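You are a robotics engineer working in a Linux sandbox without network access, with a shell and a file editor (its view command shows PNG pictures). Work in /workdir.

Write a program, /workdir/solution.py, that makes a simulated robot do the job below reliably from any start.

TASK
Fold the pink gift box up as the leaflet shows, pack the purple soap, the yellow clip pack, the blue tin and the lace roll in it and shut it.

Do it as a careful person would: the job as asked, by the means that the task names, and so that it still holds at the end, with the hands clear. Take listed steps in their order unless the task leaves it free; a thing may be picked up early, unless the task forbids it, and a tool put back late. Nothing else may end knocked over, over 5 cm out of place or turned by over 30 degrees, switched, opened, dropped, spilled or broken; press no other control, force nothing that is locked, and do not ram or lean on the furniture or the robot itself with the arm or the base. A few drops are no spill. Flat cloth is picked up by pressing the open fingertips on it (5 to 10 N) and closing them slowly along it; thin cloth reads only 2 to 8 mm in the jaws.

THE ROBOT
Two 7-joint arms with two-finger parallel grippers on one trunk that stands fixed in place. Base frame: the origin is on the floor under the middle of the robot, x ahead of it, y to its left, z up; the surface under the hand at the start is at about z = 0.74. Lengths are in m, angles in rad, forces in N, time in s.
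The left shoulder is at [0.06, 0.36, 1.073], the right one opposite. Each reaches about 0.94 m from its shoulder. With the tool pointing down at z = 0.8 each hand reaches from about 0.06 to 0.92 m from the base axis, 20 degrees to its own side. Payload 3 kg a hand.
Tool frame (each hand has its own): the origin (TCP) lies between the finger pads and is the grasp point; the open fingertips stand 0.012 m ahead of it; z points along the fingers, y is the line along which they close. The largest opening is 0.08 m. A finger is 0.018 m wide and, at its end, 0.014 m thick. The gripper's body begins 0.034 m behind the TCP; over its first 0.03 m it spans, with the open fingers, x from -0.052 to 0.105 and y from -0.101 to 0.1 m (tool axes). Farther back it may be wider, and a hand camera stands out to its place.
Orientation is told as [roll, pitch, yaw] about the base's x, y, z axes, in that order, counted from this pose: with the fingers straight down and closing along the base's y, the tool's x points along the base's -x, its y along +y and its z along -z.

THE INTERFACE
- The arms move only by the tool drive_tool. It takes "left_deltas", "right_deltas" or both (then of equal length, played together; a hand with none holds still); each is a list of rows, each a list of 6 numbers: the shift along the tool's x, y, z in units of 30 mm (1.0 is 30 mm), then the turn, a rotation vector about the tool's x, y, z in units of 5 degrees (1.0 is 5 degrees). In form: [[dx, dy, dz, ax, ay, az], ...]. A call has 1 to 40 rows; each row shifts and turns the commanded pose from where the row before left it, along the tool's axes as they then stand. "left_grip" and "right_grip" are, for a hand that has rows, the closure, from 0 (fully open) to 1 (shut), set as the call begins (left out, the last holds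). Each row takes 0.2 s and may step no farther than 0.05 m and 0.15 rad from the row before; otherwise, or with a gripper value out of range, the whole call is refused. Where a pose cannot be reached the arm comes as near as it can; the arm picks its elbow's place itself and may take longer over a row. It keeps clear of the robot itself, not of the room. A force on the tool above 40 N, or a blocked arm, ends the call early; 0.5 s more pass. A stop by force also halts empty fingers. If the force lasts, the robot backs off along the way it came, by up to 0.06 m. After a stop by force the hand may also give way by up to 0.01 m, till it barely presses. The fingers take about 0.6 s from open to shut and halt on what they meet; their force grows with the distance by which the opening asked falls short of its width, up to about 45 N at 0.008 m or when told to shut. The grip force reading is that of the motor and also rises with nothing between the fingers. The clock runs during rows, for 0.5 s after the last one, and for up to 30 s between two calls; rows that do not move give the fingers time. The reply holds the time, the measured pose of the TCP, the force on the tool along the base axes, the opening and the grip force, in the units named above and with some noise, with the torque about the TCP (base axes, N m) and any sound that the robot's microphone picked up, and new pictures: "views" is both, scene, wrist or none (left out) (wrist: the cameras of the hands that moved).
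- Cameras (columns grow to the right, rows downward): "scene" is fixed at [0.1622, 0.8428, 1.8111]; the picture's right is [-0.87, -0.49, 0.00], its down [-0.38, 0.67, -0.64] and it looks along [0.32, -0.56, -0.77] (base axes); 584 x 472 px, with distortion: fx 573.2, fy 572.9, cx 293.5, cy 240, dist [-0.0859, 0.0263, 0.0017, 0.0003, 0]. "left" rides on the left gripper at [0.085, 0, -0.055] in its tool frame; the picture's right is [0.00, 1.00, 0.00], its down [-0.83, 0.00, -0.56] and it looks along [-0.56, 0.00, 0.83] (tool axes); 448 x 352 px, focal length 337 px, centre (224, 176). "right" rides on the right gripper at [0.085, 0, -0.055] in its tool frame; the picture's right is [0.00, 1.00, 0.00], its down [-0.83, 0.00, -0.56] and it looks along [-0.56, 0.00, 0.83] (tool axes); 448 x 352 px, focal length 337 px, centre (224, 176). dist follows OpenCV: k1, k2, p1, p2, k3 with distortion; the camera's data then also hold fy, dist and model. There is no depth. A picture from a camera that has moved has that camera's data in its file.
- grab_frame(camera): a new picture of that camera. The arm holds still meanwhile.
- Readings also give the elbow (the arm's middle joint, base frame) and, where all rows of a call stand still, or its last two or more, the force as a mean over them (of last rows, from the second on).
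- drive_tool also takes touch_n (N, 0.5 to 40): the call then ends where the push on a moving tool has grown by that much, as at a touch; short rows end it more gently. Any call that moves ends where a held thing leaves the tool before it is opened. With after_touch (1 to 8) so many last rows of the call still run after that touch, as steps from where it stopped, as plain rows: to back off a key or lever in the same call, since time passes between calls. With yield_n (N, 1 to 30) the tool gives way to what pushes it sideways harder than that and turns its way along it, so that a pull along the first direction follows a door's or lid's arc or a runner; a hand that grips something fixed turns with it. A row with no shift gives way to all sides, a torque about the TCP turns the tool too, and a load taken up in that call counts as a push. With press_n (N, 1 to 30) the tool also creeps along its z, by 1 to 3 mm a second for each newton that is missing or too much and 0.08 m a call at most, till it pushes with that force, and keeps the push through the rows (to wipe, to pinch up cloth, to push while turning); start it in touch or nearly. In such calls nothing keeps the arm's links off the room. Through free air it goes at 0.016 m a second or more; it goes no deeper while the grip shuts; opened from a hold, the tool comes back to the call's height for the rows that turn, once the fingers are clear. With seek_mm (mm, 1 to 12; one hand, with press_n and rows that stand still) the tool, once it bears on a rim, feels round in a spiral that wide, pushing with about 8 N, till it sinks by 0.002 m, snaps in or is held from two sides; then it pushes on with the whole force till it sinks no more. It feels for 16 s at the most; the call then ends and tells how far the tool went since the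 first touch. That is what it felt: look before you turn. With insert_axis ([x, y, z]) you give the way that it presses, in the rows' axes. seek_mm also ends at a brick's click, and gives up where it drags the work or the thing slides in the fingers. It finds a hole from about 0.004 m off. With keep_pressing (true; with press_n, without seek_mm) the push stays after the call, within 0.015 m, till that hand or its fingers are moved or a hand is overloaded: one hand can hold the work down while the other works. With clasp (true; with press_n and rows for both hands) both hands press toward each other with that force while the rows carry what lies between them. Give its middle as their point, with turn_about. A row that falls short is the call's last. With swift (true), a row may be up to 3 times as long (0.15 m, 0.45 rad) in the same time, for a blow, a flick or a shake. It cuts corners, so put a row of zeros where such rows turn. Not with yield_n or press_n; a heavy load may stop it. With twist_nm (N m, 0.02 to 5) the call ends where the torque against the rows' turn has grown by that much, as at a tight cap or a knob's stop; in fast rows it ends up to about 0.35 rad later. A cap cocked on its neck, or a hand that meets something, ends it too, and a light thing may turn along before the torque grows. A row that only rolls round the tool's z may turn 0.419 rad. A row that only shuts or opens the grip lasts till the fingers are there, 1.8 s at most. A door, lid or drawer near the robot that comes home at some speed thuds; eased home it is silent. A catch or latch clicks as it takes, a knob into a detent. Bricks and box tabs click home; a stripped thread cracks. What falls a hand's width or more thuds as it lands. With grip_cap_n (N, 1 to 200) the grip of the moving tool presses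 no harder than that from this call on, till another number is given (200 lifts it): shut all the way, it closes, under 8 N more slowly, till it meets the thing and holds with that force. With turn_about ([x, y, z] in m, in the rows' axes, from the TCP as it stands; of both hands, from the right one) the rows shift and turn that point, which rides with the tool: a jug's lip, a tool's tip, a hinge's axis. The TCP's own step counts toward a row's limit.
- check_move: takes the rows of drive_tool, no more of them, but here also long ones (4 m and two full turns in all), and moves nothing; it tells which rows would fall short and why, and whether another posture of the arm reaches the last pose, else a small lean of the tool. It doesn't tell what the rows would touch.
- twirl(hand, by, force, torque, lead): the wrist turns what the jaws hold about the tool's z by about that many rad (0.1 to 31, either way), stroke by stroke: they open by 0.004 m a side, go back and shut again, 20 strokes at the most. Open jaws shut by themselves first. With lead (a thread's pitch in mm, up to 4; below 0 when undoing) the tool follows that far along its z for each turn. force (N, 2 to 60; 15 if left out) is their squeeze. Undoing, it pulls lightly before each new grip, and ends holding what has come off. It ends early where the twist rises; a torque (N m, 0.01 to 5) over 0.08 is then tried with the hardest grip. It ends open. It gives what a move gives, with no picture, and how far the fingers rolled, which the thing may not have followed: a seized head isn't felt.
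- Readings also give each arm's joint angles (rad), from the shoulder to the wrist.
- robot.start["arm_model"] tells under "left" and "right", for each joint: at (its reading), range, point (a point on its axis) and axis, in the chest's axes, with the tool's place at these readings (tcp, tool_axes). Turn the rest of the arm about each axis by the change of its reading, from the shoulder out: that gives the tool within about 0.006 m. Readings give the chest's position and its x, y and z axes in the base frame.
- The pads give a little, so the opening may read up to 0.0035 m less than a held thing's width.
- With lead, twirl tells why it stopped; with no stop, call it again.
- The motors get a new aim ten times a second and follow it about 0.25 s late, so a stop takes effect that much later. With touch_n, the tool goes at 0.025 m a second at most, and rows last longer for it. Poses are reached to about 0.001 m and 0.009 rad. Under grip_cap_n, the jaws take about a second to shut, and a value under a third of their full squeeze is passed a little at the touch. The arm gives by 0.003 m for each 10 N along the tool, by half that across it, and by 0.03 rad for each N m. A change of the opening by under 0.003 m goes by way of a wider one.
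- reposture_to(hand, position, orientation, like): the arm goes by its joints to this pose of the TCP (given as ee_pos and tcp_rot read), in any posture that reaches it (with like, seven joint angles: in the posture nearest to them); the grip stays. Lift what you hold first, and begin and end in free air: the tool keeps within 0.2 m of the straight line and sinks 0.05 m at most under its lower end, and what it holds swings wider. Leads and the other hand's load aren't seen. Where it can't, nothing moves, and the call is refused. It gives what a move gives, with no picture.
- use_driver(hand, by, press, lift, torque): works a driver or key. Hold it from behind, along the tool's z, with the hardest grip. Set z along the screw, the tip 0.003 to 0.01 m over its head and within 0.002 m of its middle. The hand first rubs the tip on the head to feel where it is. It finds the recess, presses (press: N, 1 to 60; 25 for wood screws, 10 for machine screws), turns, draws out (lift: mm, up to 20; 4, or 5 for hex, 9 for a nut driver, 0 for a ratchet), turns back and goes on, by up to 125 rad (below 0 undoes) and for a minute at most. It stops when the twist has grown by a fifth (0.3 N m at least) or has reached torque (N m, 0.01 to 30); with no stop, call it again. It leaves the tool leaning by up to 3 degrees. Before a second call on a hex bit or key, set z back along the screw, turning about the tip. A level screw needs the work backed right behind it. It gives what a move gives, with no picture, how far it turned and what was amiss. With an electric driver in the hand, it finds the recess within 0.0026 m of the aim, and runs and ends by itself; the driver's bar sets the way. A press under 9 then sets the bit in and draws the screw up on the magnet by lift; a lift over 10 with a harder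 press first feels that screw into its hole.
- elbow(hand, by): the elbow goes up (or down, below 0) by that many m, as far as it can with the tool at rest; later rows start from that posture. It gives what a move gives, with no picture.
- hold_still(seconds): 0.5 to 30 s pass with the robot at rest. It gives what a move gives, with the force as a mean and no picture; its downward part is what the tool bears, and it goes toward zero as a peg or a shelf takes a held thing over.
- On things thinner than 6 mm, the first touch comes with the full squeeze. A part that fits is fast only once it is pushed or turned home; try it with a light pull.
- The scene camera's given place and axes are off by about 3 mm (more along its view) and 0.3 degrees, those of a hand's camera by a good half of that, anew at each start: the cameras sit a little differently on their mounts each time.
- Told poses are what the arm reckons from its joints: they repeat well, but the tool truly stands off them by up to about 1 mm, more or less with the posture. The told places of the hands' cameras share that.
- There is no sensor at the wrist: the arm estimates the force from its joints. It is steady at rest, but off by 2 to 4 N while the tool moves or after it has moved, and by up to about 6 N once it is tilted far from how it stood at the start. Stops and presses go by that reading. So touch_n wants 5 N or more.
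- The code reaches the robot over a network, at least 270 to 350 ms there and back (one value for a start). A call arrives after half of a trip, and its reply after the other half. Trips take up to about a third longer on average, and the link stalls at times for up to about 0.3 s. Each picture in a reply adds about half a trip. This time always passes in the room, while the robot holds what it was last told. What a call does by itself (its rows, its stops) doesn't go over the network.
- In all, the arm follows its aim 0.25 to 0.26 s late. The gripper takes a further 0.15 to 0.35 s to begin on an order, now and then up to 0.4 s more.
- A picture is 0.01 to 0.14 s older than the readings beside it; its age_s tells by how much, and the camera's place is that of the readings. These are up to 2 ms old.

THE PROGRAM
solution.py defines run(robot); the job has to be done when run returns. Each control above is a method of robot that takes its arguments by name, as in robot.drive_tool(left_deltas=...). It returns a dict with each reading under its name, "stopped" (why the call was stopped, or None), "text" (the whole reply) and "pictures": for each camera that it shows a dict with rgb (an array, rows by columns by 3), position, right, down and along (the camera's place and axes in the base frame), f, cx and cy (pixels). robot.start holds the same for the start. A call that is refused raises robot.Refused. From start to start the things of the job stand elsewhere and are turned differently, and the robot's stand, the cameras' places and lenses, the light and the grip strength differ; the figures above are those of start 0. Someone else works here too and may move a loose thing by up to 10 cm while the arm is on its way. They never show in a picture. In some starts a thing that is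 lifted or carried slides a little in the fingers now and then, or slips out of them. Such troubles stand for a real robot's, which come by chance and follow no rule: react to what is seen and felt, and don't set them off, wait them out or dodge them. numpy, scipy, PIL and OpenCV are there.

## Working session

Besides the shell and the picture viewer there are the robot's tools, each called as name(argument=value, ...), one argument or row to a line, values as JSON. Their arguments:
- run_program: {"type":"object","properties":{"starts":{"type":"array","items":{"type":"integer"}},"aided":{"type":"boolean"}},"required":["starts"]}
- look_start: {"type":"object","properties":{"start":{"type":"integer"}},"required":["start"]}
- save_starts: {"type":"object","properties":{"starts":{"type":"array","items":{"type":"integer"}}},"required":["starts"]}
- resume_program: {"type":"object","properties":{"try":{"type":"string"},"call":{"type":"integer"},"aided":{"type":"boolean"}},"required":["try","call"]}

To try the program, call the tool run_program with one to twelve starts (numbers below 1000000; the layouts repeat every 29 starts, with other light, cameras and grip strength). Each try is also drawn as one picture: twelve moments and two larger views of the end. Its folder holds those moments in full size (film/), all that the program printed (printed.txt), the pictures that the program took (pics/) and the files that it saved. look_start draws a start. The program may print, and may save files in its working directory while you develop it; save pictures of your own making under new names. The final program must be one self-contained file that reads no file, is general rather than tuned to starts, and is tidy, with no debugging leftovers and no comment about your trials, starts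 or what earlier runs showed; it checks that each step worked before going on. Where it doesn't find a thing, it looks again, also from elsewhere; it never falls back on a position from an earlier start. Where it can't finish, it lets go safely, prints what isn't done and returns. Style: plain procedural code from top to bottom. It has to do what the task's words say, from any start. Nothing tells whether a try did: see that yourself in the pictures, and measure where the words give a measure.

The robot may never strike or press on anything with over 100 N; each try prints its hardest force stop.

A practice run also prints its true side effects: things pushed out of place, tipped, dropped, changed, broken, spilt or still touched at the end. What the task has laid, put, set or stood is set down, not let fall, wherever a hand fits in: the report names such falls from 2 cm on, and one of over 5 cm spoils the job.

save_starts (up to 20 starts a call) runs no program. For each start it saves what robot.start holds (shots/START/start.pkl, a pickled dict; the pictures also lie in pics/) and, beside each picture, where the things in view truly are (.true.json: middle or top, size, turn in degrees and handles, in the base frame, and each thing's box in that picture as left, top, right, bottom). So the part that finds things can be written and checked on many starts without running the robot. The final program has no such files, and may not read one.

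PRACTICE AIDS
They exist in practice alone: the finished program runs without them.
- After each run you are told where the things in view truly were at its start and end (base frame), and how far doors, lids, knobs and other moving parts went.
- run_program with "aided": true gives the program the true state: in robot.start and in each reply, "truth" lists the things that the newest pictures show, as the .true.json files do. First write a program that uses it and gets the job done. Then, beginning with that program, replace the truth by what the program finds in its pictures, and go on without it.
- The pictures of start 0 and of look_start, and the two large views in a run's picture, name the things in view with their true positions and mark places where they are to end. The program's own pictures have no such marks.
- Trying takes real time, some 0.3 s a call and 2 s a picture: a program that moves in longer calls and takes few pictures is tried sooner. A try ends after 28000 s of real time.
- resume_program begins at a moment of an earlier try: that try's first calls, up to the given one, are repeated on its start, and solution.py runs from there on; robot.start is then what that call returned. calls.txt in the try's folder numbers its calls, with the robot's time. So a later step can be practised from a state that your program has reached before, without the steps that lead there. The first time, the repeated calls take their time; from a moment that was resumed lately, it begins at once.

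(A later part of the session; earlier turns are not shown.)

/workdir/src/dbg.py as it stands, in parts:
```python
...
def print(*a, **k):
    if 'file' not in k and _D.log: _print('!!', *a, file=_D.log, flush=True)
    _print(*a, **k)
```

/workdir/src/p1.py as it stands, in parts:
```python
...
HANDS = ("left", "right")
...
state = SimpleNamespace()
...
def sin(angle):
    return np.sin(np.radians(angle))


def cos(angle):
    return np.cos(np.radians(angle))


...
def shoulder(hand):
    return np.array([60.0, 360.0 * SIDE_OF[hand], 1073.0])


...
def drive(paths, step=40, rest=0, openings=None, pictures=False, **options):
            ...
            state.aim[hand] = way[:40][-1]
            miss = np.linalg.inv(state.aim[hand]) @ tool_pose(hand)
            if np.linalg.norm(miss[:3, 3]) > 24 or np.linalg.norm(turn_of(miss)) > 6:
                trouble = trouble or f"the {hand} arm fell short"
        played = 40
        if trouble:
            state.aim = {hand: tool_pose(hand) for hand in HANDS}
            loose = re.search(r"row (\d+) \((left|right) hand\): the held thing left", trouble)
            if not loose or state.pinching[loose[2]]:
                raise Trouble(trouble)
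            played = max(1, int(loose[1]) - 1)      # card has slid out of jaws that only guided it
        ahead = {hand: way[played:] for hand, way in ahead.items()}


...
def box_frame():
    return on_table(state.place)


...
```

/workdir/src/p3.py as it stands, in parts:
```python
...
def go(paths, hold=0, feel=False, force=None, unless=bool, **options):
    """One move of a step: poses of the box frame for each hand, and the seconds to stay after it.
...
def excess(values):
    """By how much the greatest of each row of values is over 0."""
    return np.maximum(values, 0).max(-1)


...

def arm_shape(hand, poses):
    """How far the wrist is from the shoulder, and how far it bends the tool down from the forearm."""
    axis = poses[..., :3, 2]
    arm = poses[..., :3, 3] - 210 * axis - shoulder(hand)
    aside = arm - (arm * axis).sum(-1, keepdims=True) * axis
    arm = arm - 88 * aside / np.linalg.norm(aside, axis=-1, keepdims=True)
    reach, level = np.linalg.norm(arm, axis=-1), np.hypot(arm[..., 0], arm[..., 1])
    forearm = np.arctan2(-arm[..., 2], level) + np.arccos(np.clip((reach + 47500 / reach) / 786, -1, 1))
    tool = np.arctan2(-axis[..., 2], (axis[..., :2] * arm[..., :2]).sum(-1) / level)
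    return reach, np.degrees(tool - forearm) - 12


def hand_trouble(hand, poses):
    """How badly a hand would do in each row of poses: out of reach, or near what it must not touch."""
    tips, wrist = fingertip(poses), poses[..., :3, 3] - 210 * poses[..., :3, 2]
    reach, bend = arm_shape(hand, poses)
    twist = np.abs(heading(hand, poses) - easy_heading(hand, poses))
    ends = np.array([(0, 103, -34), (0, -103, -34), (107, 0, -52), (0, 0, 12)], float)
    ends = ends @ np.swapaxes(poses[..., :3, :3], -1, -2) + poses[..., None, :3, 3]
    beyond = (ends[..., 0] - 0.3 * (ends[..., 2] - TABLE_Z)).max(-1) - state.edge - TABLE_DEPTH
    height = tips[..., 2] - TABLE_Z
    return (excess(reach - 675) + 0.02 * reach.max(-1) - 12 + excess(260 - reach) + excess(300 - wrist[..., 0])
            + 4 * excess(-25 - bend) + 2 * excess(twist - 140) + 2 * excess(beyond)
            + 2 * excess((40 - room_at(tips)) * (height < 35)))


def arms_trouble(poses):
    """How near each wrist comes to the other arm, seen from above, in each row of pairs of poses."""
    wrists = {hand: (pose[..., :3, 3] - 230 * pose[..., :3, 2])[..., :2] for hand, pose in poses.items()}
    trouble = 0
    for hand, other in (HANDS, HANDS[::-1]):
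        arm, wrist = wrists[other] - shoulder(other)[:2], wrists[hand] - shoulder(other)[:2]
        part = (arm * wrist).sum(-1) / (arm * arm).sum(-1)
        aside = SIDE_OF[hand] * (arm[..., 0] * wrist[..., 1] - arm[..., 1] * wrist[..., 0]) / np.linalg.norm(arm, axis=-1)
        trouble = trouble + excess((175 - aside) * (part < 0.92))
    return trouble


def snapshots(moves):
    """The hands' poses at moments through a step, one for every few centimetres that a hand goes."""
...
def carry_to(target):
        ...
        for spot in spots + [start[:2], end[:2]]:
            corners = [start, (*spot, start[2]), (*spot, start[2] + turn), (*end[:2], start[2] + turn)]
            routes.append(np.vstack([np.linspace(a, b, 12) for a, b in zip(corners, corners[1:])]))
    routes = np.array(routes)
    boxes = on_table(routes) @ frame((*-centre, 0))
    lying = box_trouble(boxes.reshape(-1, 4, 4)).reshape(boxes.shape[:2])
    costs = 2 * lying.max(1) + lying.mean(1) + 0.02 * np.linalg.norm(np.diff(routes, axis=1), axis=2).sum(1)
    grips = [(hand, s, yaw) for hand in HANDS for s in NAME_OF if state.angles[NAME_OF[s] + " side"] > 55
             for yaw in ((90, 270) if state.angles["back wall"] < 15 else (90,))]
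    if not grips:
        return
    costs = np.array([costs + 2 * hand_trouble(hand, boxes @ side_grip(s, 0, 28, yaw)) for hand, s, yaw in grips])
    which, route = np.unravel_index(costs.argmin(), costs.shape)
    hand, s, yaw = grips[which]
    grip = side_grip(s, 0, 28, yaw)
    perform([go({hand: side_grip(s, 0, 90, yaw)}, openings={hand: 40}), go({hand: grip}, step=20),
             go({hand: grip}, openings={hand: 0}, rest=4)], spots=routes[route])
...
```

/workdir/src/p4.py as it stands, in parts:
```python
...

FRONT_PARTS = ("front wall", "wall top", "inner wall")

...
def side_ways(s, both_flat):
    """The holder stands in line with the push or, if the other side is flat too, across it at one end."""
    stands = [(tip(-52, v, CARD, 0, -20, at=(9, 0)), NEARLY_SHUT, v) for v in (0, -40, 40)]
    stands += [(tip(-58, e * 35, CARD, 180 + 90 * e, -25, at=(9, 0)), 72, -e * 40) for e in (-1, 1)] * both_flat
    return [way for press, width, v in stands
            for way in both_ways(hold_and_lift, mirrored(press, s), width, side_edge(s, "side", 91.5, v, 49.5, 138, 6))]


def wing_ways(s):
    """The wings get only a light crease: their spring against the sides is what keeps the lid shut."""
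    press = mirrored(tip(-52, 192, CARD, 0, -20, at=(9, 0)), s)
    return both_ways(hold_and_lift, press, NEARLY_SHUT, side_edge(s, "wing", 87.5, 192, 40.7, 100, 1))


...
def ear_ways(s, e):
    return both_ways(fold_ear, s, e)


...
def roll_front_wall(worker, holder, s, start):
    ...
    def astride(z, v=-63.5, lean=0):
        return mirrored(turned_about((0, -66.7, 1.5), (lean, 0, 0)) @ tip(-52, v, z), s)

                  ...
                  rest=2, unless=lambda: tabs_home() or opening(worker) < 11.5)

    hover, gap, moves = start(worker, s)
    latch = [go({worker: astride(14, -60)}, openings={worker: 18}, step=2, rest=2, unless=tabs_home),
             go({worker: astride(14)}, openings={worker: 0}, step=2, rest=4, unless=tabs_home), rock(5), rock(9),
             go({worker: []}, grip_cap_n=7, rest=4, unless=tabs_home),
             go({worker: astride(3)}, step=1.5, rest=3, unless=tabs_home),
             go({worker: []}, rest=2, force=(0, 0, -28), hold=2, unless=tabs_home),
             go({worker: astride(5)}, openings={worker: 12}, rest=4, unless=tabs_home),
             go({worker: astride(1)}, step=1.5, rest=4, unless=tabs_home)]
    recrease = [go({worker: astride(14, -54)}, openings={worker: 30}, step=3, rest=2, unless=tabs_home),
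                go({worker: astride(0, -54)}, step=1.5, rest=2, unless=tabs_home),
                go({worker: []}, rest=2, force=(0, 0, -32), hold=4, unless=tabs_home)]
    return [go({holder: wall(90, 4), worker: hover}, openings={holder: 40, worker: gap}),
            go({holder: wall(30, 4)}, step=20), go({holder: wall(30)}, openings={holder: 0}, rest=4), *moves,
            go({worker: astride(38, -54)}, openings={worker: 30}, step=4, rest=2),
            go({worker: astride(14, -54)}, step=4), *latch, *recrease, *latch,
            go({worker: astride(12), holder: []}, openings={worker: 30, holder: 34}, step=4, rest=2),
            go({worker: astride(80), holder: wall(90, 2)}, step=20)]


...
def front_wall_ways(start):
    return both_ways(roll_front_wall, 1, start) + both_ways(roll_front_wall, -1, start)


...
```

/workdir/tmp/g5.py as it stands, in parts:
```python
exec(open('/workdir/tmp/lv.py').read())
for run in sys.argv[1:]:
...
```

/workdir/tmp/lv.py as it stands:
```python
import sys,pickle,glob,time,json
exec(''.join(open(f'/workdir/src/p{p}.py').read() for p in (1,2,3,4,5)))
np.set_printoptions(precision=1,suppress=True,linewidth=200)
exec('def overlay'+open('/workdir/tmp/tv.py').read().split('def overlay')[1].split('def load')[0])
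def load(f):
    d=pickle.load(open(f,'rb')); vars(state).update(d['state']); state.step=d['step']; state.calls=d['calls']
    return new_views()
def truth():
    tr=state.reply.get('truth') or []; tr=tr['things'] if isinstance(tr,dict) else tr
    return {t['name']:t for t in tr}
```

```bash
cd /workdir && python3 - <<'E'
p='src/p4.py'; s=open(p).read()
s=s.replace("""             go({worker: astride(5)}, openings={worker: 12}, rest=4, unless=tabs_home),
             go({worker: astride(1)}, step=1.5, rest=4, unless=tabs_home)]""","""             go({worker: astride(3)}, openings={worker: 12}, rest=8, unless=tabs_home)]""")
s=s.replace("""force=(0, 0, -32), hold=4, unless=tabs_home)]""","""force=(0, 0, -32), unless=tabs_home),
                go({worker: []}, rest=35, unless=tabs_home)]""")
open(p,'w').write(s)
p='src/p1.py'; s=open(p).read()
s=s.replace("if not loose or state.pinching[loose[2]]:","if not loose or (state.pinching[loose[2]] and loose[2] not in (openings or {})):")
open(p,'w').write(s)
E
grep -E 'look|carry|^flap' runs/080_start24/log.txt | sed -n '/^flap/,$p' | head -5; grep -B3 -E 'flap \(call' runs/080_start24/log.txt | grep look; sed -n '/^flap/,/^209/p' runs/080_start24/log.txt | head -6 | cut -c1-150; ls runs/080_start24/v0*.pkl | wc -l; python3 - <<'E'
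import pickle,glob,numpy as np
np.set_printoptions(precision=3,suppress=True,linewidth=200)
for f in sorted(glob.glob('/workdir/runs/080_start24/v*.pkl')):
    d=pickle.load(open(f,'rb')); r=d['state']['reply']
    if d['step']=='flap': print(f[-8:],d['calls'],d['state']['place'],[ (np.degrees(r[h+'_joint angles']).round().astype(int).tolist(), r[h+'_elbow']) for h in ('left','right')])
s=pickle.load(open('/workdir/shots/0/start.pkl','rb')); print(s['arm_model']['left'] )
E
```

```text
flap (call 189, real 709)
  carry [470. 140. -50.]
  look v25 c199 t=553 at[470,139,-50] mm=0.000 err[0.4,-0.2,-0.2] LF=-0/0
  look v27 c211 t=582 at[472,140,-50] mm=0.000 err[0.2,-0.5,-0.1] LF=-1/0
  look v29 c233 t=646 at[474,141,-50] mm=0.000 err[1.2,-0.1,0.1] LF=103/103
  look v23 c189 t=524 at[518,35,-83] mm=0.000 err[0.3,-0.2,0.1] LW=51/52
flap (call 189, real 709)
190 CHECK 1.5s 15 every row is in reach
  carry [470. 140. -50.]
193 t=533 l[-93.9  -0.1  90.1] F[ 0 -3  0] o40 r[ 335.4 -110.9  259.9] F[1 0 1] o80
194 t=535 l[-91.8  -0.2  28.2] F[-2 -1  1] o40
195 t=538 l[-92.2  -0.2  28.2] F[-2 -1  1] o3/32
31
v024.pkl 193 [518.304  34.817 -82.85 ] [([12, 17, 15, 137, -6, 26, 38], [0.219, 0.306, 1.3531]), ([0, -23, 2, 152, 16, 51, -98], [0.014, -0.3571, 1.3961])]
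v025.pkl 199 [470. 140. -50.] [([20, -2, -22, 136, -1, 45, -92], [0.1339, 0.3661, 1.3909]), ([20, 22, 21, 106, -9, 54, -45], [0.2268, -0.2691, 1.338])]
v026.pkl 203 [470.395 138.813 -50.162] [([12, 33, -13, 112, 12, 36, -149], [0.297, 0.3291, 1.2949]), ([46, 53, 2, 83, -15, 20, 20], [0.2648, -0.1401, 1.2])]
v027.pkl 211 [470.395 138.813 -50.162] [([8, -2, -10, 136, 0, 45, -92], [0.1332, 0.3639, 1.3909]), ([19, 22, 22, 106, -10, 54, -45], [0.2281, -0.2699, 1.338])]
v028.pkl 215 [472.231 140.475 -50.136] [([2, 32, -3, 112, 3, 36, -143], [0.298, 0.3559, 1.2972]), ([46, 53, 3, 82, -15, 21, 21], [0.2671, -0.1401, 1.1969])]
v029.pkl 233 [472.231 140.475 -50.136] [([-1, -4, 1, 139, 0, 45, -91], [0.1221, 0.3609, 1.3939]), ([17, 19, 23, 110, -9, 53, -45], [0.216, -0.2778, 1.3479])]
{'at': [0.33126, -0.1583, 0.09756, 2.29458, 0.01798, 1.00496, 0.41836], 'range': [[-2.86234, 2.86234], [-1.72788, 1.72788], [-2.86234, 2.86234], [0.10472, 3.03687], [-2.86234, 2.86234], [-0.57596, 3.12414], [-3.64774, 2.07694]], 'point': [[0.06, 0.36, 0.0], [0.06, 0.36, 0.0], [0.0129, 0.3762, 0.312], [0.087, 0.3422, 0.325], [0.423, 0.1914, 0.1886], [0.423, 0.1914, 0.1886], [0.5034, 0.1558, 0.0816]], 'axis': [[0.0, 0.0, -1.0], [0.3252, 0.9456, 0.0], [0.1491, -0.0513, -0.9875], [0.4145, 0.9099, 0.0153], [-0.7714, 0.3424, 0.5364], [0.4058, 0.914, 0.0002], [0.0002, -0.0003, 1.0]], 'slides': [False, False, False, False, False, False, False], 'tcp': [0.5034, 0.1558, -0.0184], 'tool_axes': [[-1.0, -0.0004, 0.0002], [-0.0004, 1.0, 0.0003], [-0.0002, 0.0003, -1.0]]}
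```

```bash
cd /workdir && ls runs/080_start24/film; python3 - <<'E'
from PIL import Image
import glob
f=sorted(glob.glob('/workdir/runs/080_start24/film/*'))
ims=[Image.open(x).convert('RGB') for x in f[9:11]]
w=sum(i.width for i in ims); m=Image.new('RGB',(w,ims[0].height)); x=0
for i in ims: m.paste(i,(x,0)); x+=i.width
m.save('/workdir/tmp/m1.png'); print(m.size)
E
```

```text
00_0s.png
01_33s.png
02_54s.png
03_97s.png
04_126s.png
05_168s.png
06_209s.png
07_268s.png
08_335s.png
09_447s.png
10_556s.png
11_687s.png
(1280, 400)
```

View /workdir/tmp/m1.png

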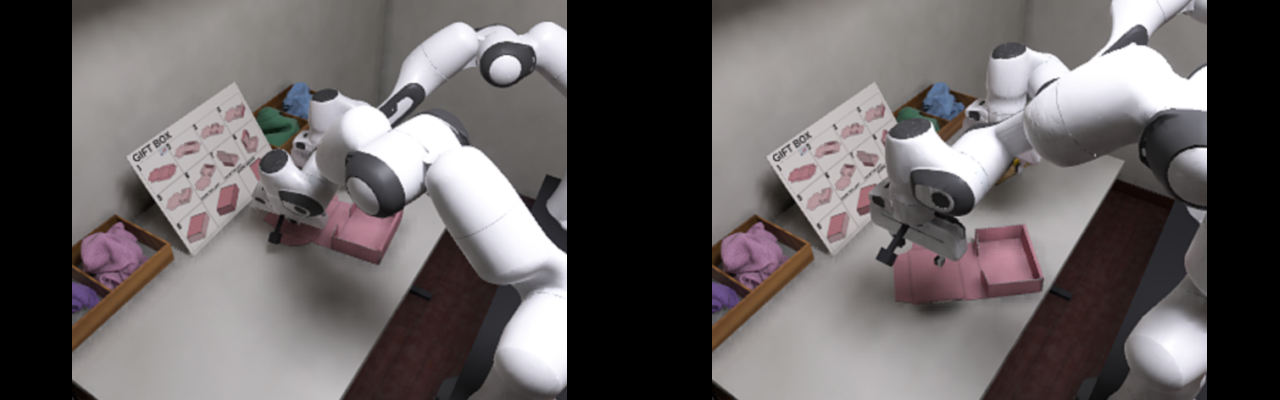

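```bash
cd /workdir && python3 - <<'E'
p='src/p3.py'; s=open(p).read()
a=s.index("def arm_shape("); b=s.index("def hand_trouble(")
s=s[:a]+'''def unit(vectors):
    return vectors / np.linalg.norm(vectors, axis=-1, keepdims=True)


def arm_shape(hand, poses):
    """An arm with its elbow up: its reach, the wrist's bend, and spheres (middle, radius) round wrist and forearm."""
    axis = poses[..., :3, 2]
    flange = poses[..., :3, 3] - 210 * axis
    arm = flange - shoulder(hand)
    outward = unit(arm - (arm * axis).sum(-1, keepdims=True) * axis)
    wrist, right = flange - 88 * outward, np.cross(axis, outward)
    arm = wrist - shoulder(hand)
    reach, ahead = np.linalg.norm(arm, axis=-1), unit(arm * (1, 1, 0))
    forearm = 12 + np.degrees(np.arcsin(-arm[..., 2] / reach) + np.arccos(np.clip((reach + 47500 / reach) / 786, -1, 1)))
    back = sin(forearm)[..., None] * (0, 0, 1) - cos(forearm)[..., None] * ahead
    bend = np.degrees(np.arctan2(-axis[..., 2], (axis * ahead).sum(-1))) - forearm
    spheres = [(flange - 40 * axis, 48), (flange + 40 * axis, 48), (wrist, 55), (wrist + 85 * right, 47),
               (wrist + 70 * right + 90 * back, 45), (wrist + 15 * right + 190 * back, 58)]
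    return SimpleNamespace(reach=reach, bend=bend, spheres=spheres)


'''+s[b:]
s=s.replace("""    reach, bend = arm_shape(hand, poses)
""","""    arm = arm_shape(hand, poses)
""")
s=s.replace("""    return (excess(reach - 675) + 0.02 * reach.max(-1) - 12 + excess(260 - reach) + excess(300 - wrist[..., 0])
            + 4 * excess(-25 - bend)""","""    return (excess(arm.reach - 675) + 0.02 * arm.reach.max(-1) - 12 + excess(260 - arm.reach) + excess(300 - wrist[..., 0])
            + 4 * excess(-25 - arm.bend)""")
s=s.replace('''def arms_trouble(poses):''','''def arms_gap(poses):
    """The gap between the arms at each pair of poses."""
    left, right = (arm_shape(hand, poses[hand]).spheres for hand in HANDS)
    return np.min([np.linalg.norm(a - b, axis=-1) - size - more for a, size in left for b, more in right], 0)


def arms_trouble(poses):''')
open(p,'w').write(s)
E
cat > tmp/gap.py <<'E'
exec(open('/workdir/tmp/lv.py').read())
def ways_for(n):
    w=n.split(); s={'right':1,'left':-1}.get(w[0])
    if n.endswith('side'): return side_ways(s,True)
    if n.endswith('ear'): return ear_ways(s,1 if w[1]=='back' else -1)
    if n.endswith('wing'): return wing_ways(s)
    return {'front wall':lambda:front_wall_ways(curl_front_wall),'flap':flap_ways,'back wall':back_wall_ways,'shut':shutting_ways}.get(n,lambda:[])()
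R={}
for run in sys.argv[1:]:
  for f in sorted(glob.glob(run+'/v*.pkl')):
    d=pickle.load(open(f,'rb')); vars(state).update(d['state']); B=box_frame()
    for k,m in enumerate(ways_for(d['step'])):
        if len(m[0].paths)==2 and all(np.abs(B@m[0].paths[h][0]-state.aim[h]).max()<0.5 for h in HANDS):
            sh=snapshots(m); P={h:B@np.array([x[h] for x in sh]) for h in HANDS}; g=arms_gap(P)
            R.setdefault(' '.join(d['step'].split()[-1 if d['step'].endswith(('ear','wing','side')) else -2:]),[]).append((round(g.min()),run[6:].replace('_start','/'),int(g.argmin())))
for n,l in R.items(): l.sort(); print(n,len(l),'median',l[len(l)//2][0],l[:7])
E
python3 tmp/gap.py runs/080_* runs/077_*
```

```text
side 50 median 114 [(37, '77/17', 3), (38, '77/20', 3), (38, '80/21', 3), (39, '77/14', 3), (39, '77/3', 3), (40, '77/0', 3), (40, '77/26', 3)]
ear 96 median 104 [(27, '77/14', 9), (31, '77/26', 6), (33, '80/27', 6), (36, '77/14', 9), (36, '80/28', 9), (37, '77/23', 6), (37, '80/27', 9)]
front wall 24 median 76 [(54, '80/13', 19), (58, '77/5', 19), (61, '80/16', 19), (62, '77/2', 19), (62, '80/27', 19), (65, '77/22', 19), (66, '80/25', 19)]
wing 44 median 127 [(36, '77/7', 3), (37, '77/7', 3), (62, '80/11', 3), (65, '80/11', 3), (99, '77/20', 3), (99, '80/28', 3), (101, '77/17', 3)]
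flap 23 median 15 [(12, '77/9', 3), (14, '77/0', 3), (14, '77/3', 3), (14, '80/10', 3), (14, '80/18', 3), (14, '80/19', 3), (14, '80/24', 3)]
back wall 21 median 83 [(83, '77/0', 6), (83, '77/14', 6), (83, '77/2', 6), (83, '77/20', 6), (83, '77/22', 6), (83, '77/23', 6), (83, '77/3', 6)]
shut 2 median 44 [(37, '77/22', 10), (44, '77/14', 10)]
```

```bash
cd /workdir && cat build.sh && wc -l src/*.py && cat src/p1.py
```

```text
#!/bin/bash
# build.sh final | build.sh '{"resume": "...", "until": "...", "peek": [...]}'
cd /workdir
if [ "$1" = final ]; then cat src/p[1-9].py > solution.py
else (cat src/p[1-9].py; sed "s|@CFG@|${1:-{\}}|" src/dbg.py) > solution.py; fi
python3 -m pyflakes solution.py 2>/dev/null; python3 -m py_compile solution.py && wc -l solution.py
  108 src/dbg.py
   23 src/gather.py
  298 src/p1.py
  469 src/p2.py
  344 src/p3.py
  285 src/p4.py
  347 src/p5.py
   28 src/p9.py
 1902 total
"""Fold the pink gift box, pack the four goods in it and shut it.

Lengths are in mm and angles in degrees. Poses are 4 x 4 matrices. The box frame has its origin
on the table under the middle of the base, u along the front wall, v toward the lid and z up.
Card springs back, so each crease is set by folding it too far and holding it there.
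"""
import re
from types import SimpleNamespace

import cv2
import numpy as np
from scipy.optimize import least_squares
from scipy.spatial.transform import Rotation

HANDS = ("left", "right")
SIDE_OF = {"left": 1, "right": -1}
TABLE_Z = 740.0
TABLE_DEPTH = 505.0     # from the table's front edge to the leaflet and the trays
SAFE_Z = 190.0          # fingertips this high over the table pass over everything
NEARLY_SHUT = 4.0
GIVE = 0.33             # of a blocked tool, in mm for each newton
TRIES = 5

state = SimpleNamespace()


class Trouble(Exception):
    """A move or a look did not go as it should; the step may be tried again."""


class Unfinished(Exception):
    """A step has failed for good."""


# ---------------------------------------------------------------- geometry

def sin(angle):
    return np.sin(np.radians(angle))


def cos(angle):
    return np.cos(np.radians(angle))


def wrap(angle):
    return (angle + 180) % 360 - 180


def frame(position=(0, 0, 0), turn=(0, 0, 0)):
    """A pose from a position and a rotation vector."""
    pose = np.eye(4)
    pose[:3, :3] = cv2.Rodrigues(np.radians(np.array(turn, float)))[0]
    pose[:3, 3] = position
    return pose


def on_table(place):
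    """The frame of a thing that lies at (x, y, yaw); also for an array of such places."""
    x, y, yaw = np.moveaxis(np.asarray(place, float), -1, 0)
    c, s, zero = cos(yaw), sin(yaw), 0 * yaw
    rows = [[c, -s, zero, x], [s, c, zero, y], [zero, zero, zero + 1, zero + TABLE_Z], [zero, zero, zero, zero + 1]]
    return np.moveaxis(np.array(rows), (0, 1), (-2, -1))


def turned_about(point, turn):
    return frame(point, turn) @ frame(-np.array(point, float))


def apply(pose, points):
    return np.asarray(points, float) @ pose[:3, :3].T + pose[:3, 3]


def turn_of(pose):
    return Rotation.from_matrix(pose[:3, :3]).as_rotvec(degrees=True)


def tip(u, v, z, yaw=0, pitch=0, roll=0, at=(0, 0)):
    """The tool pose that puts the point `at` of the fingertips' plane at (u, v, z)."""
    pose = frame((u, v, z))
    lean = Rotation.from_euler("xyz", [roll, pitch, yaw], degrees=True)
    pose[:3, :3] = lean.as_matrix() @ np.diag([-1.0, 1.0, -1.0])
    return pose @ frame((-at[0], -at[1], -12))


def mirrored(pose, s):
    """The same tool pose on the box's other side, if s is -1."""
    return np.diag([s, 1, 1, 1]) @ pose @ np.diag([1, s, 1, 1])


def lifted(pose, by):
    return frame((0, 0, by)) @ pose


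def fingertip(pose):
    return pose[..., :3, 3] + 12 * pose[..., :3, 2]


def heading(hand, pose):
    """The tool's yaw, counted the way round that the wrist can take."""
    x, z = pose[..., :3, 0], pose[..., :3, 2]
    level = x[..., :2] + z[..., :2] * x[..., 2:] / (1 - z[..., 2:])
    yaw = np.degrees(np.arctan2(-level[..., 1], -level[..., 0]))
    return easy_heading(hand, pose) + wrap(yaw - easy_heading(hand, pose))


def easy_heading(hand, pose):
    """The yaw at which the last joint is in the middle of its range."""
    arm = pose[..., :3, 3] - 210 * pose[..., :3, 2] - shoulder(hand)
    return np.degrees(np.arctan2(arm[..., 1], arm[..., 0])) - 45 * SIDE_OF[hand]


def shoulder(hand):
    return np.array([60.0, 360.0 * SIDE_OF[hand], 1073.0])


# ---------------------------------------------------------------- moving the hands

def tool_pose(hand):
    roll, pitch, yaw = np.degrees(state.reply[hand + "_tcp_rot"])
    pose = tip(0, 0, 0, yaw, pitch, roll)
    pose[:3, 3] = np.array(state.reply[hand + "_ee_pos"]) * 1000
    return pose


def opening(hand):
    return state.reply[hand + "_opening"] * 1000


def rows_needed(hand, start, end, step):
    swing = heading(hand, end) - heading(hand, start)
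    lean = turn_of(np.linalg.inv(start) @ frame(turn=(0, 0, -swing)) @ end)
    way = np.linalg.norm(end[:3, 3] - start[:3, 3])
    return int(np.ceil(max(way / step, (abs(swing) + np.linalg.norm(lean)) / 7.8, 1) - 1e-6))


def poses_between(hand, start, end, count):
    swing = heading(hand, end) - heading(hand, start)
    lean = turn_of(np.linalg.inv(start) @ frame(turn=(0, 0, -swing)) @ end)
    poses = []
    for part in np.linspace(0, 1, count + 1)[1:]:
        pose = frame(turn=(0, 0, swing * part)) @ start @ frame(turn=lean * part)
        pose[:3, 3] = start[:3, 3] + part * (end[:3, 3] - start[:3, 3])
        poses.append(pose)
    return poses


def rows_along(track):
    steps = [np.linalg.inv(a) @ b for a, b in zip(track, track[1:])]
    return [(one[:3, 3] / 30).tolist() + (turn_of(one) / 5).tolist() for one in steps]


def drive(paths, step=40, rest=0, openings=None, pictures=False, **options):
    """Lead hands together through poses of the base frame; a hand with [] only holds still."""
    paths = {hand: way if isinstance(way, list) else [way] for hand, way in paths.items()}
    tracks = {hand: [state.aim[hand]] for hand in paths}
    for index in range(max(len(way) for way in paths.values())):
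        ends = {hand: way[index] if index < len(way) else tracks[hand][-1] for hand, way in paths.items()}
        count = max(rows_needed(hand, tracks[hand][-1], ends[hand], step) for hand in paths)
        for hand in paths:
            tracks[hand] += poses_between(hand, tracks[hand][-1], ends[hand], count)
    ahead = {hand: track[1:] + track[-1:] * rest for hand, track in tracks.items()}
    for hand, width in (openings or {}).items():
        options[hand + "_grip"] = float(np.clip(1 - width / 80, 0, 1))
        state.pinching[hand] = width == 0
        options.setdefault("grip_cap_n", 200)
    while count := max(map(len, ahead.values())):
        rows = {hand + "_deltas": rows_along([state.aim[hand]] + way[:40]) for hand, way in ahead.items()}
        try:
            state.reply = state.robot.drive_tool(views="wrist" if pictures and count <= 40 else "none", **rows, **options)
        except state.robot.Refused as refusal:
            raise Trouble(f"a move was refused: {refusal}")
        state.clicks += sum(line.count("click") for line in state.reply["text"].splitlines() if "heard" in line)
        trouble = state.reply["stopped"] or ("out of reach" in state.reply["text"] and "an arm fell short")
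        for hand, way in ahead.items():
            state.aim[hand] = way[:40][-1]
            miss = np.linalg.inv(state.aim[hand]) @ tool_pose(hand)
            if np.linalg.norm(miss[:3, 3]) > 24 or np.linalg.norm(turn_of(miss)) > 6:
                trouble = trouble or f"the {hand} arm fell short"
        played = 40
        if trouble:
            state.aim = {hand: tool_pose(hand) for hand in HANDS}
            loose = re.search(r"row (\d+) \((left|right) hand\): the held thing left", trouble)
            if not loose or (state.pinching[loose[2]] and loose[2] not in (openings or {})):
                raise Trouble(trouble)
            played = max(1, int(loose[1]) - 1)      # card has slid out of jaws that only guided it
        ahead = {hand: way[played:] for hand, way in ahead.items()}


def wound_up(hand):
    joints = state.reply[hand + "_joint angles"]
    return abs(joints[2]) > 1.3 or abs(joints[4]) > 1.9


def reposture(hand, pose):
    """Go to a pose in free air by the joints; an arm that has wound itself up unwinds on the way."""
    turn = Rotation.from_matrix(pose[:3, :3] @ np.diag([-1.0, 1.0, -1.0])).as_euler("xyz")
    like, s = state.reply[hand + "_joint angles"], SIDE_OF[hand]
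    if wound_up(hand):
        bearing = np.radians(easy_heading(hand, pose) + 45 * s)
        like = [-s * bearing, like[1] * np.cos(like[2]), 0, like[3], 0, 0.9, s * (np.radians(heading(hand, pose)) - bearing)]
    try:
        state.reply = state.robot.reposture_to(hand=hand, position=(pose[:3, 3] / 1000).tolist(),
                                               orientation=turn.tolist(), like=list(map(float, like)))
        state.aim[hand] = tool_pose(hand) if state.reply["stopped"] else pose
    except state.robot.Refused:
        state.aim[hand] = tool_pose(hand)


def zero_drift():
    """Rows are relative, so from time to time tell each arm outright where it is meant to be."""
    for hand in HANDS:
        reposture(hand, raised(state.aim[hand]) if wound_up(hand) else state.aim[hand])


def box_frame():
    return on_table(state.place)


def move(paths, **options):
    """Like drive, with poses of the box frame."""
    box = box_frame()
    drive({hand: [box @ pose for pose in way] if isinstance(way, list) else box @ way
           for hand, way in paths.items()}, **options)


def set_openings(openings, rest=3, **options):
    drive({hand: [] for hand in openings}, rest=rest, openings=openings, **options)


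def wait(seconds):
    state.reply = state.robot.hold_still(seconds=seconds)


def bear(hand, force):
    """Correct a blocked tool's aim till it pushes with this force (N, box frame); the result is the shift."""
    before, turn = state.aim[hand], box_frame()[:3, :3]
    for _ in range(4):
        lack = turn @ force + state.reply[hand + "_wrist_force"]
        if np.linalg.norm(lack) < 3:
            break
        drive({hand: frame(GIVE * lack) @ state.aim[hand]}, step=2, rest=2)
    return (state.aim[hand] - before)[:3, 3] @ turn


def let_go():
    """Open what pinches and draw both hands back out of the work."""
    for number in range(5):
        try:
            if any(state.pinching.values()):
                set_openings({hand: opening(hand) + 24 for hand in HANDS if state.pinching[hand]})
            low = [hand for hand in HANDS if fingertip(state.aim[hand])[2] < TABLE_Z + SAFE_Z - 5]
            if low:
                backed = {hand: state.aim[hand] @ frame((0, 0, -45)) for hand in low}
                drive({hand: [pose, raised(pose)] for hand, pose in backed.items()}, step=15)
            return
        except Trouble:
            for hand in HANDS:
                if number >= 2 and wound_up(hand):
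                    reposture(hand, raised(state.aim[hand]))


def raised(pose):
    return lifted(pose, max(0, TABLE_Z + SAFE_Z - fingertip(pose)[2]))


def spread(poses):
    """Both hands' poses, drawn apart along y till each can turn freely."""
    def outmost(hand):
        wrist = poses[hand][:3, 3] - 150 * poses[hand][:3, 2]
        return min(SIDE_OF[hand] * poses[hand][1, 3], SIDE_OF[hand] * wrist[1])
    lack = max(0, 290 - outmost("left") - outmost("right"))
    return {hand: frame((0, SIDE_OF[hand] * lack / 2, 0)) @ poses[hand] for hand in HANDS}


def stages_to(targets):
    """Both hands' poses on the way up, apart, across and down to these targets."""
    here = {hand: raised(state.aim[hand]) for hand in HANDS}
    there = {hand: raised(targets[hand]) for hand in HANDS}
    return [here, spread(here), spread(there), there, targets]


def travel(targets, **options):
    stages = stages_to(targets)
    drive({hand: [stage[hand] for stage in stages] for hand in HANDS}, step=45, **options)


def can_follow(stages):
    """Ask the robot whether its arms could go through these pairs of poses."""
    tracks = {hand: [state.aim[hand]] for hand in HANDS}
    for stage in stages:
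        count = max(1 + int(abs(heading(hand, stage[hand]) - heading(hand, tracks[hand][-1])) / 100) for hand in HANDS)
        for hand in HANDS:
            tracks[hand] += poses_between(hand, tracks[hand][-1], stage[hand], count)
    try:
        reply = state.robot.check_move(**{hand + "_deltas": rows_along(tracks[hand][:41]) for hand in HANDS})
    except state.robot.Refused:
        return True
    return "short" not in reply["text"]
```

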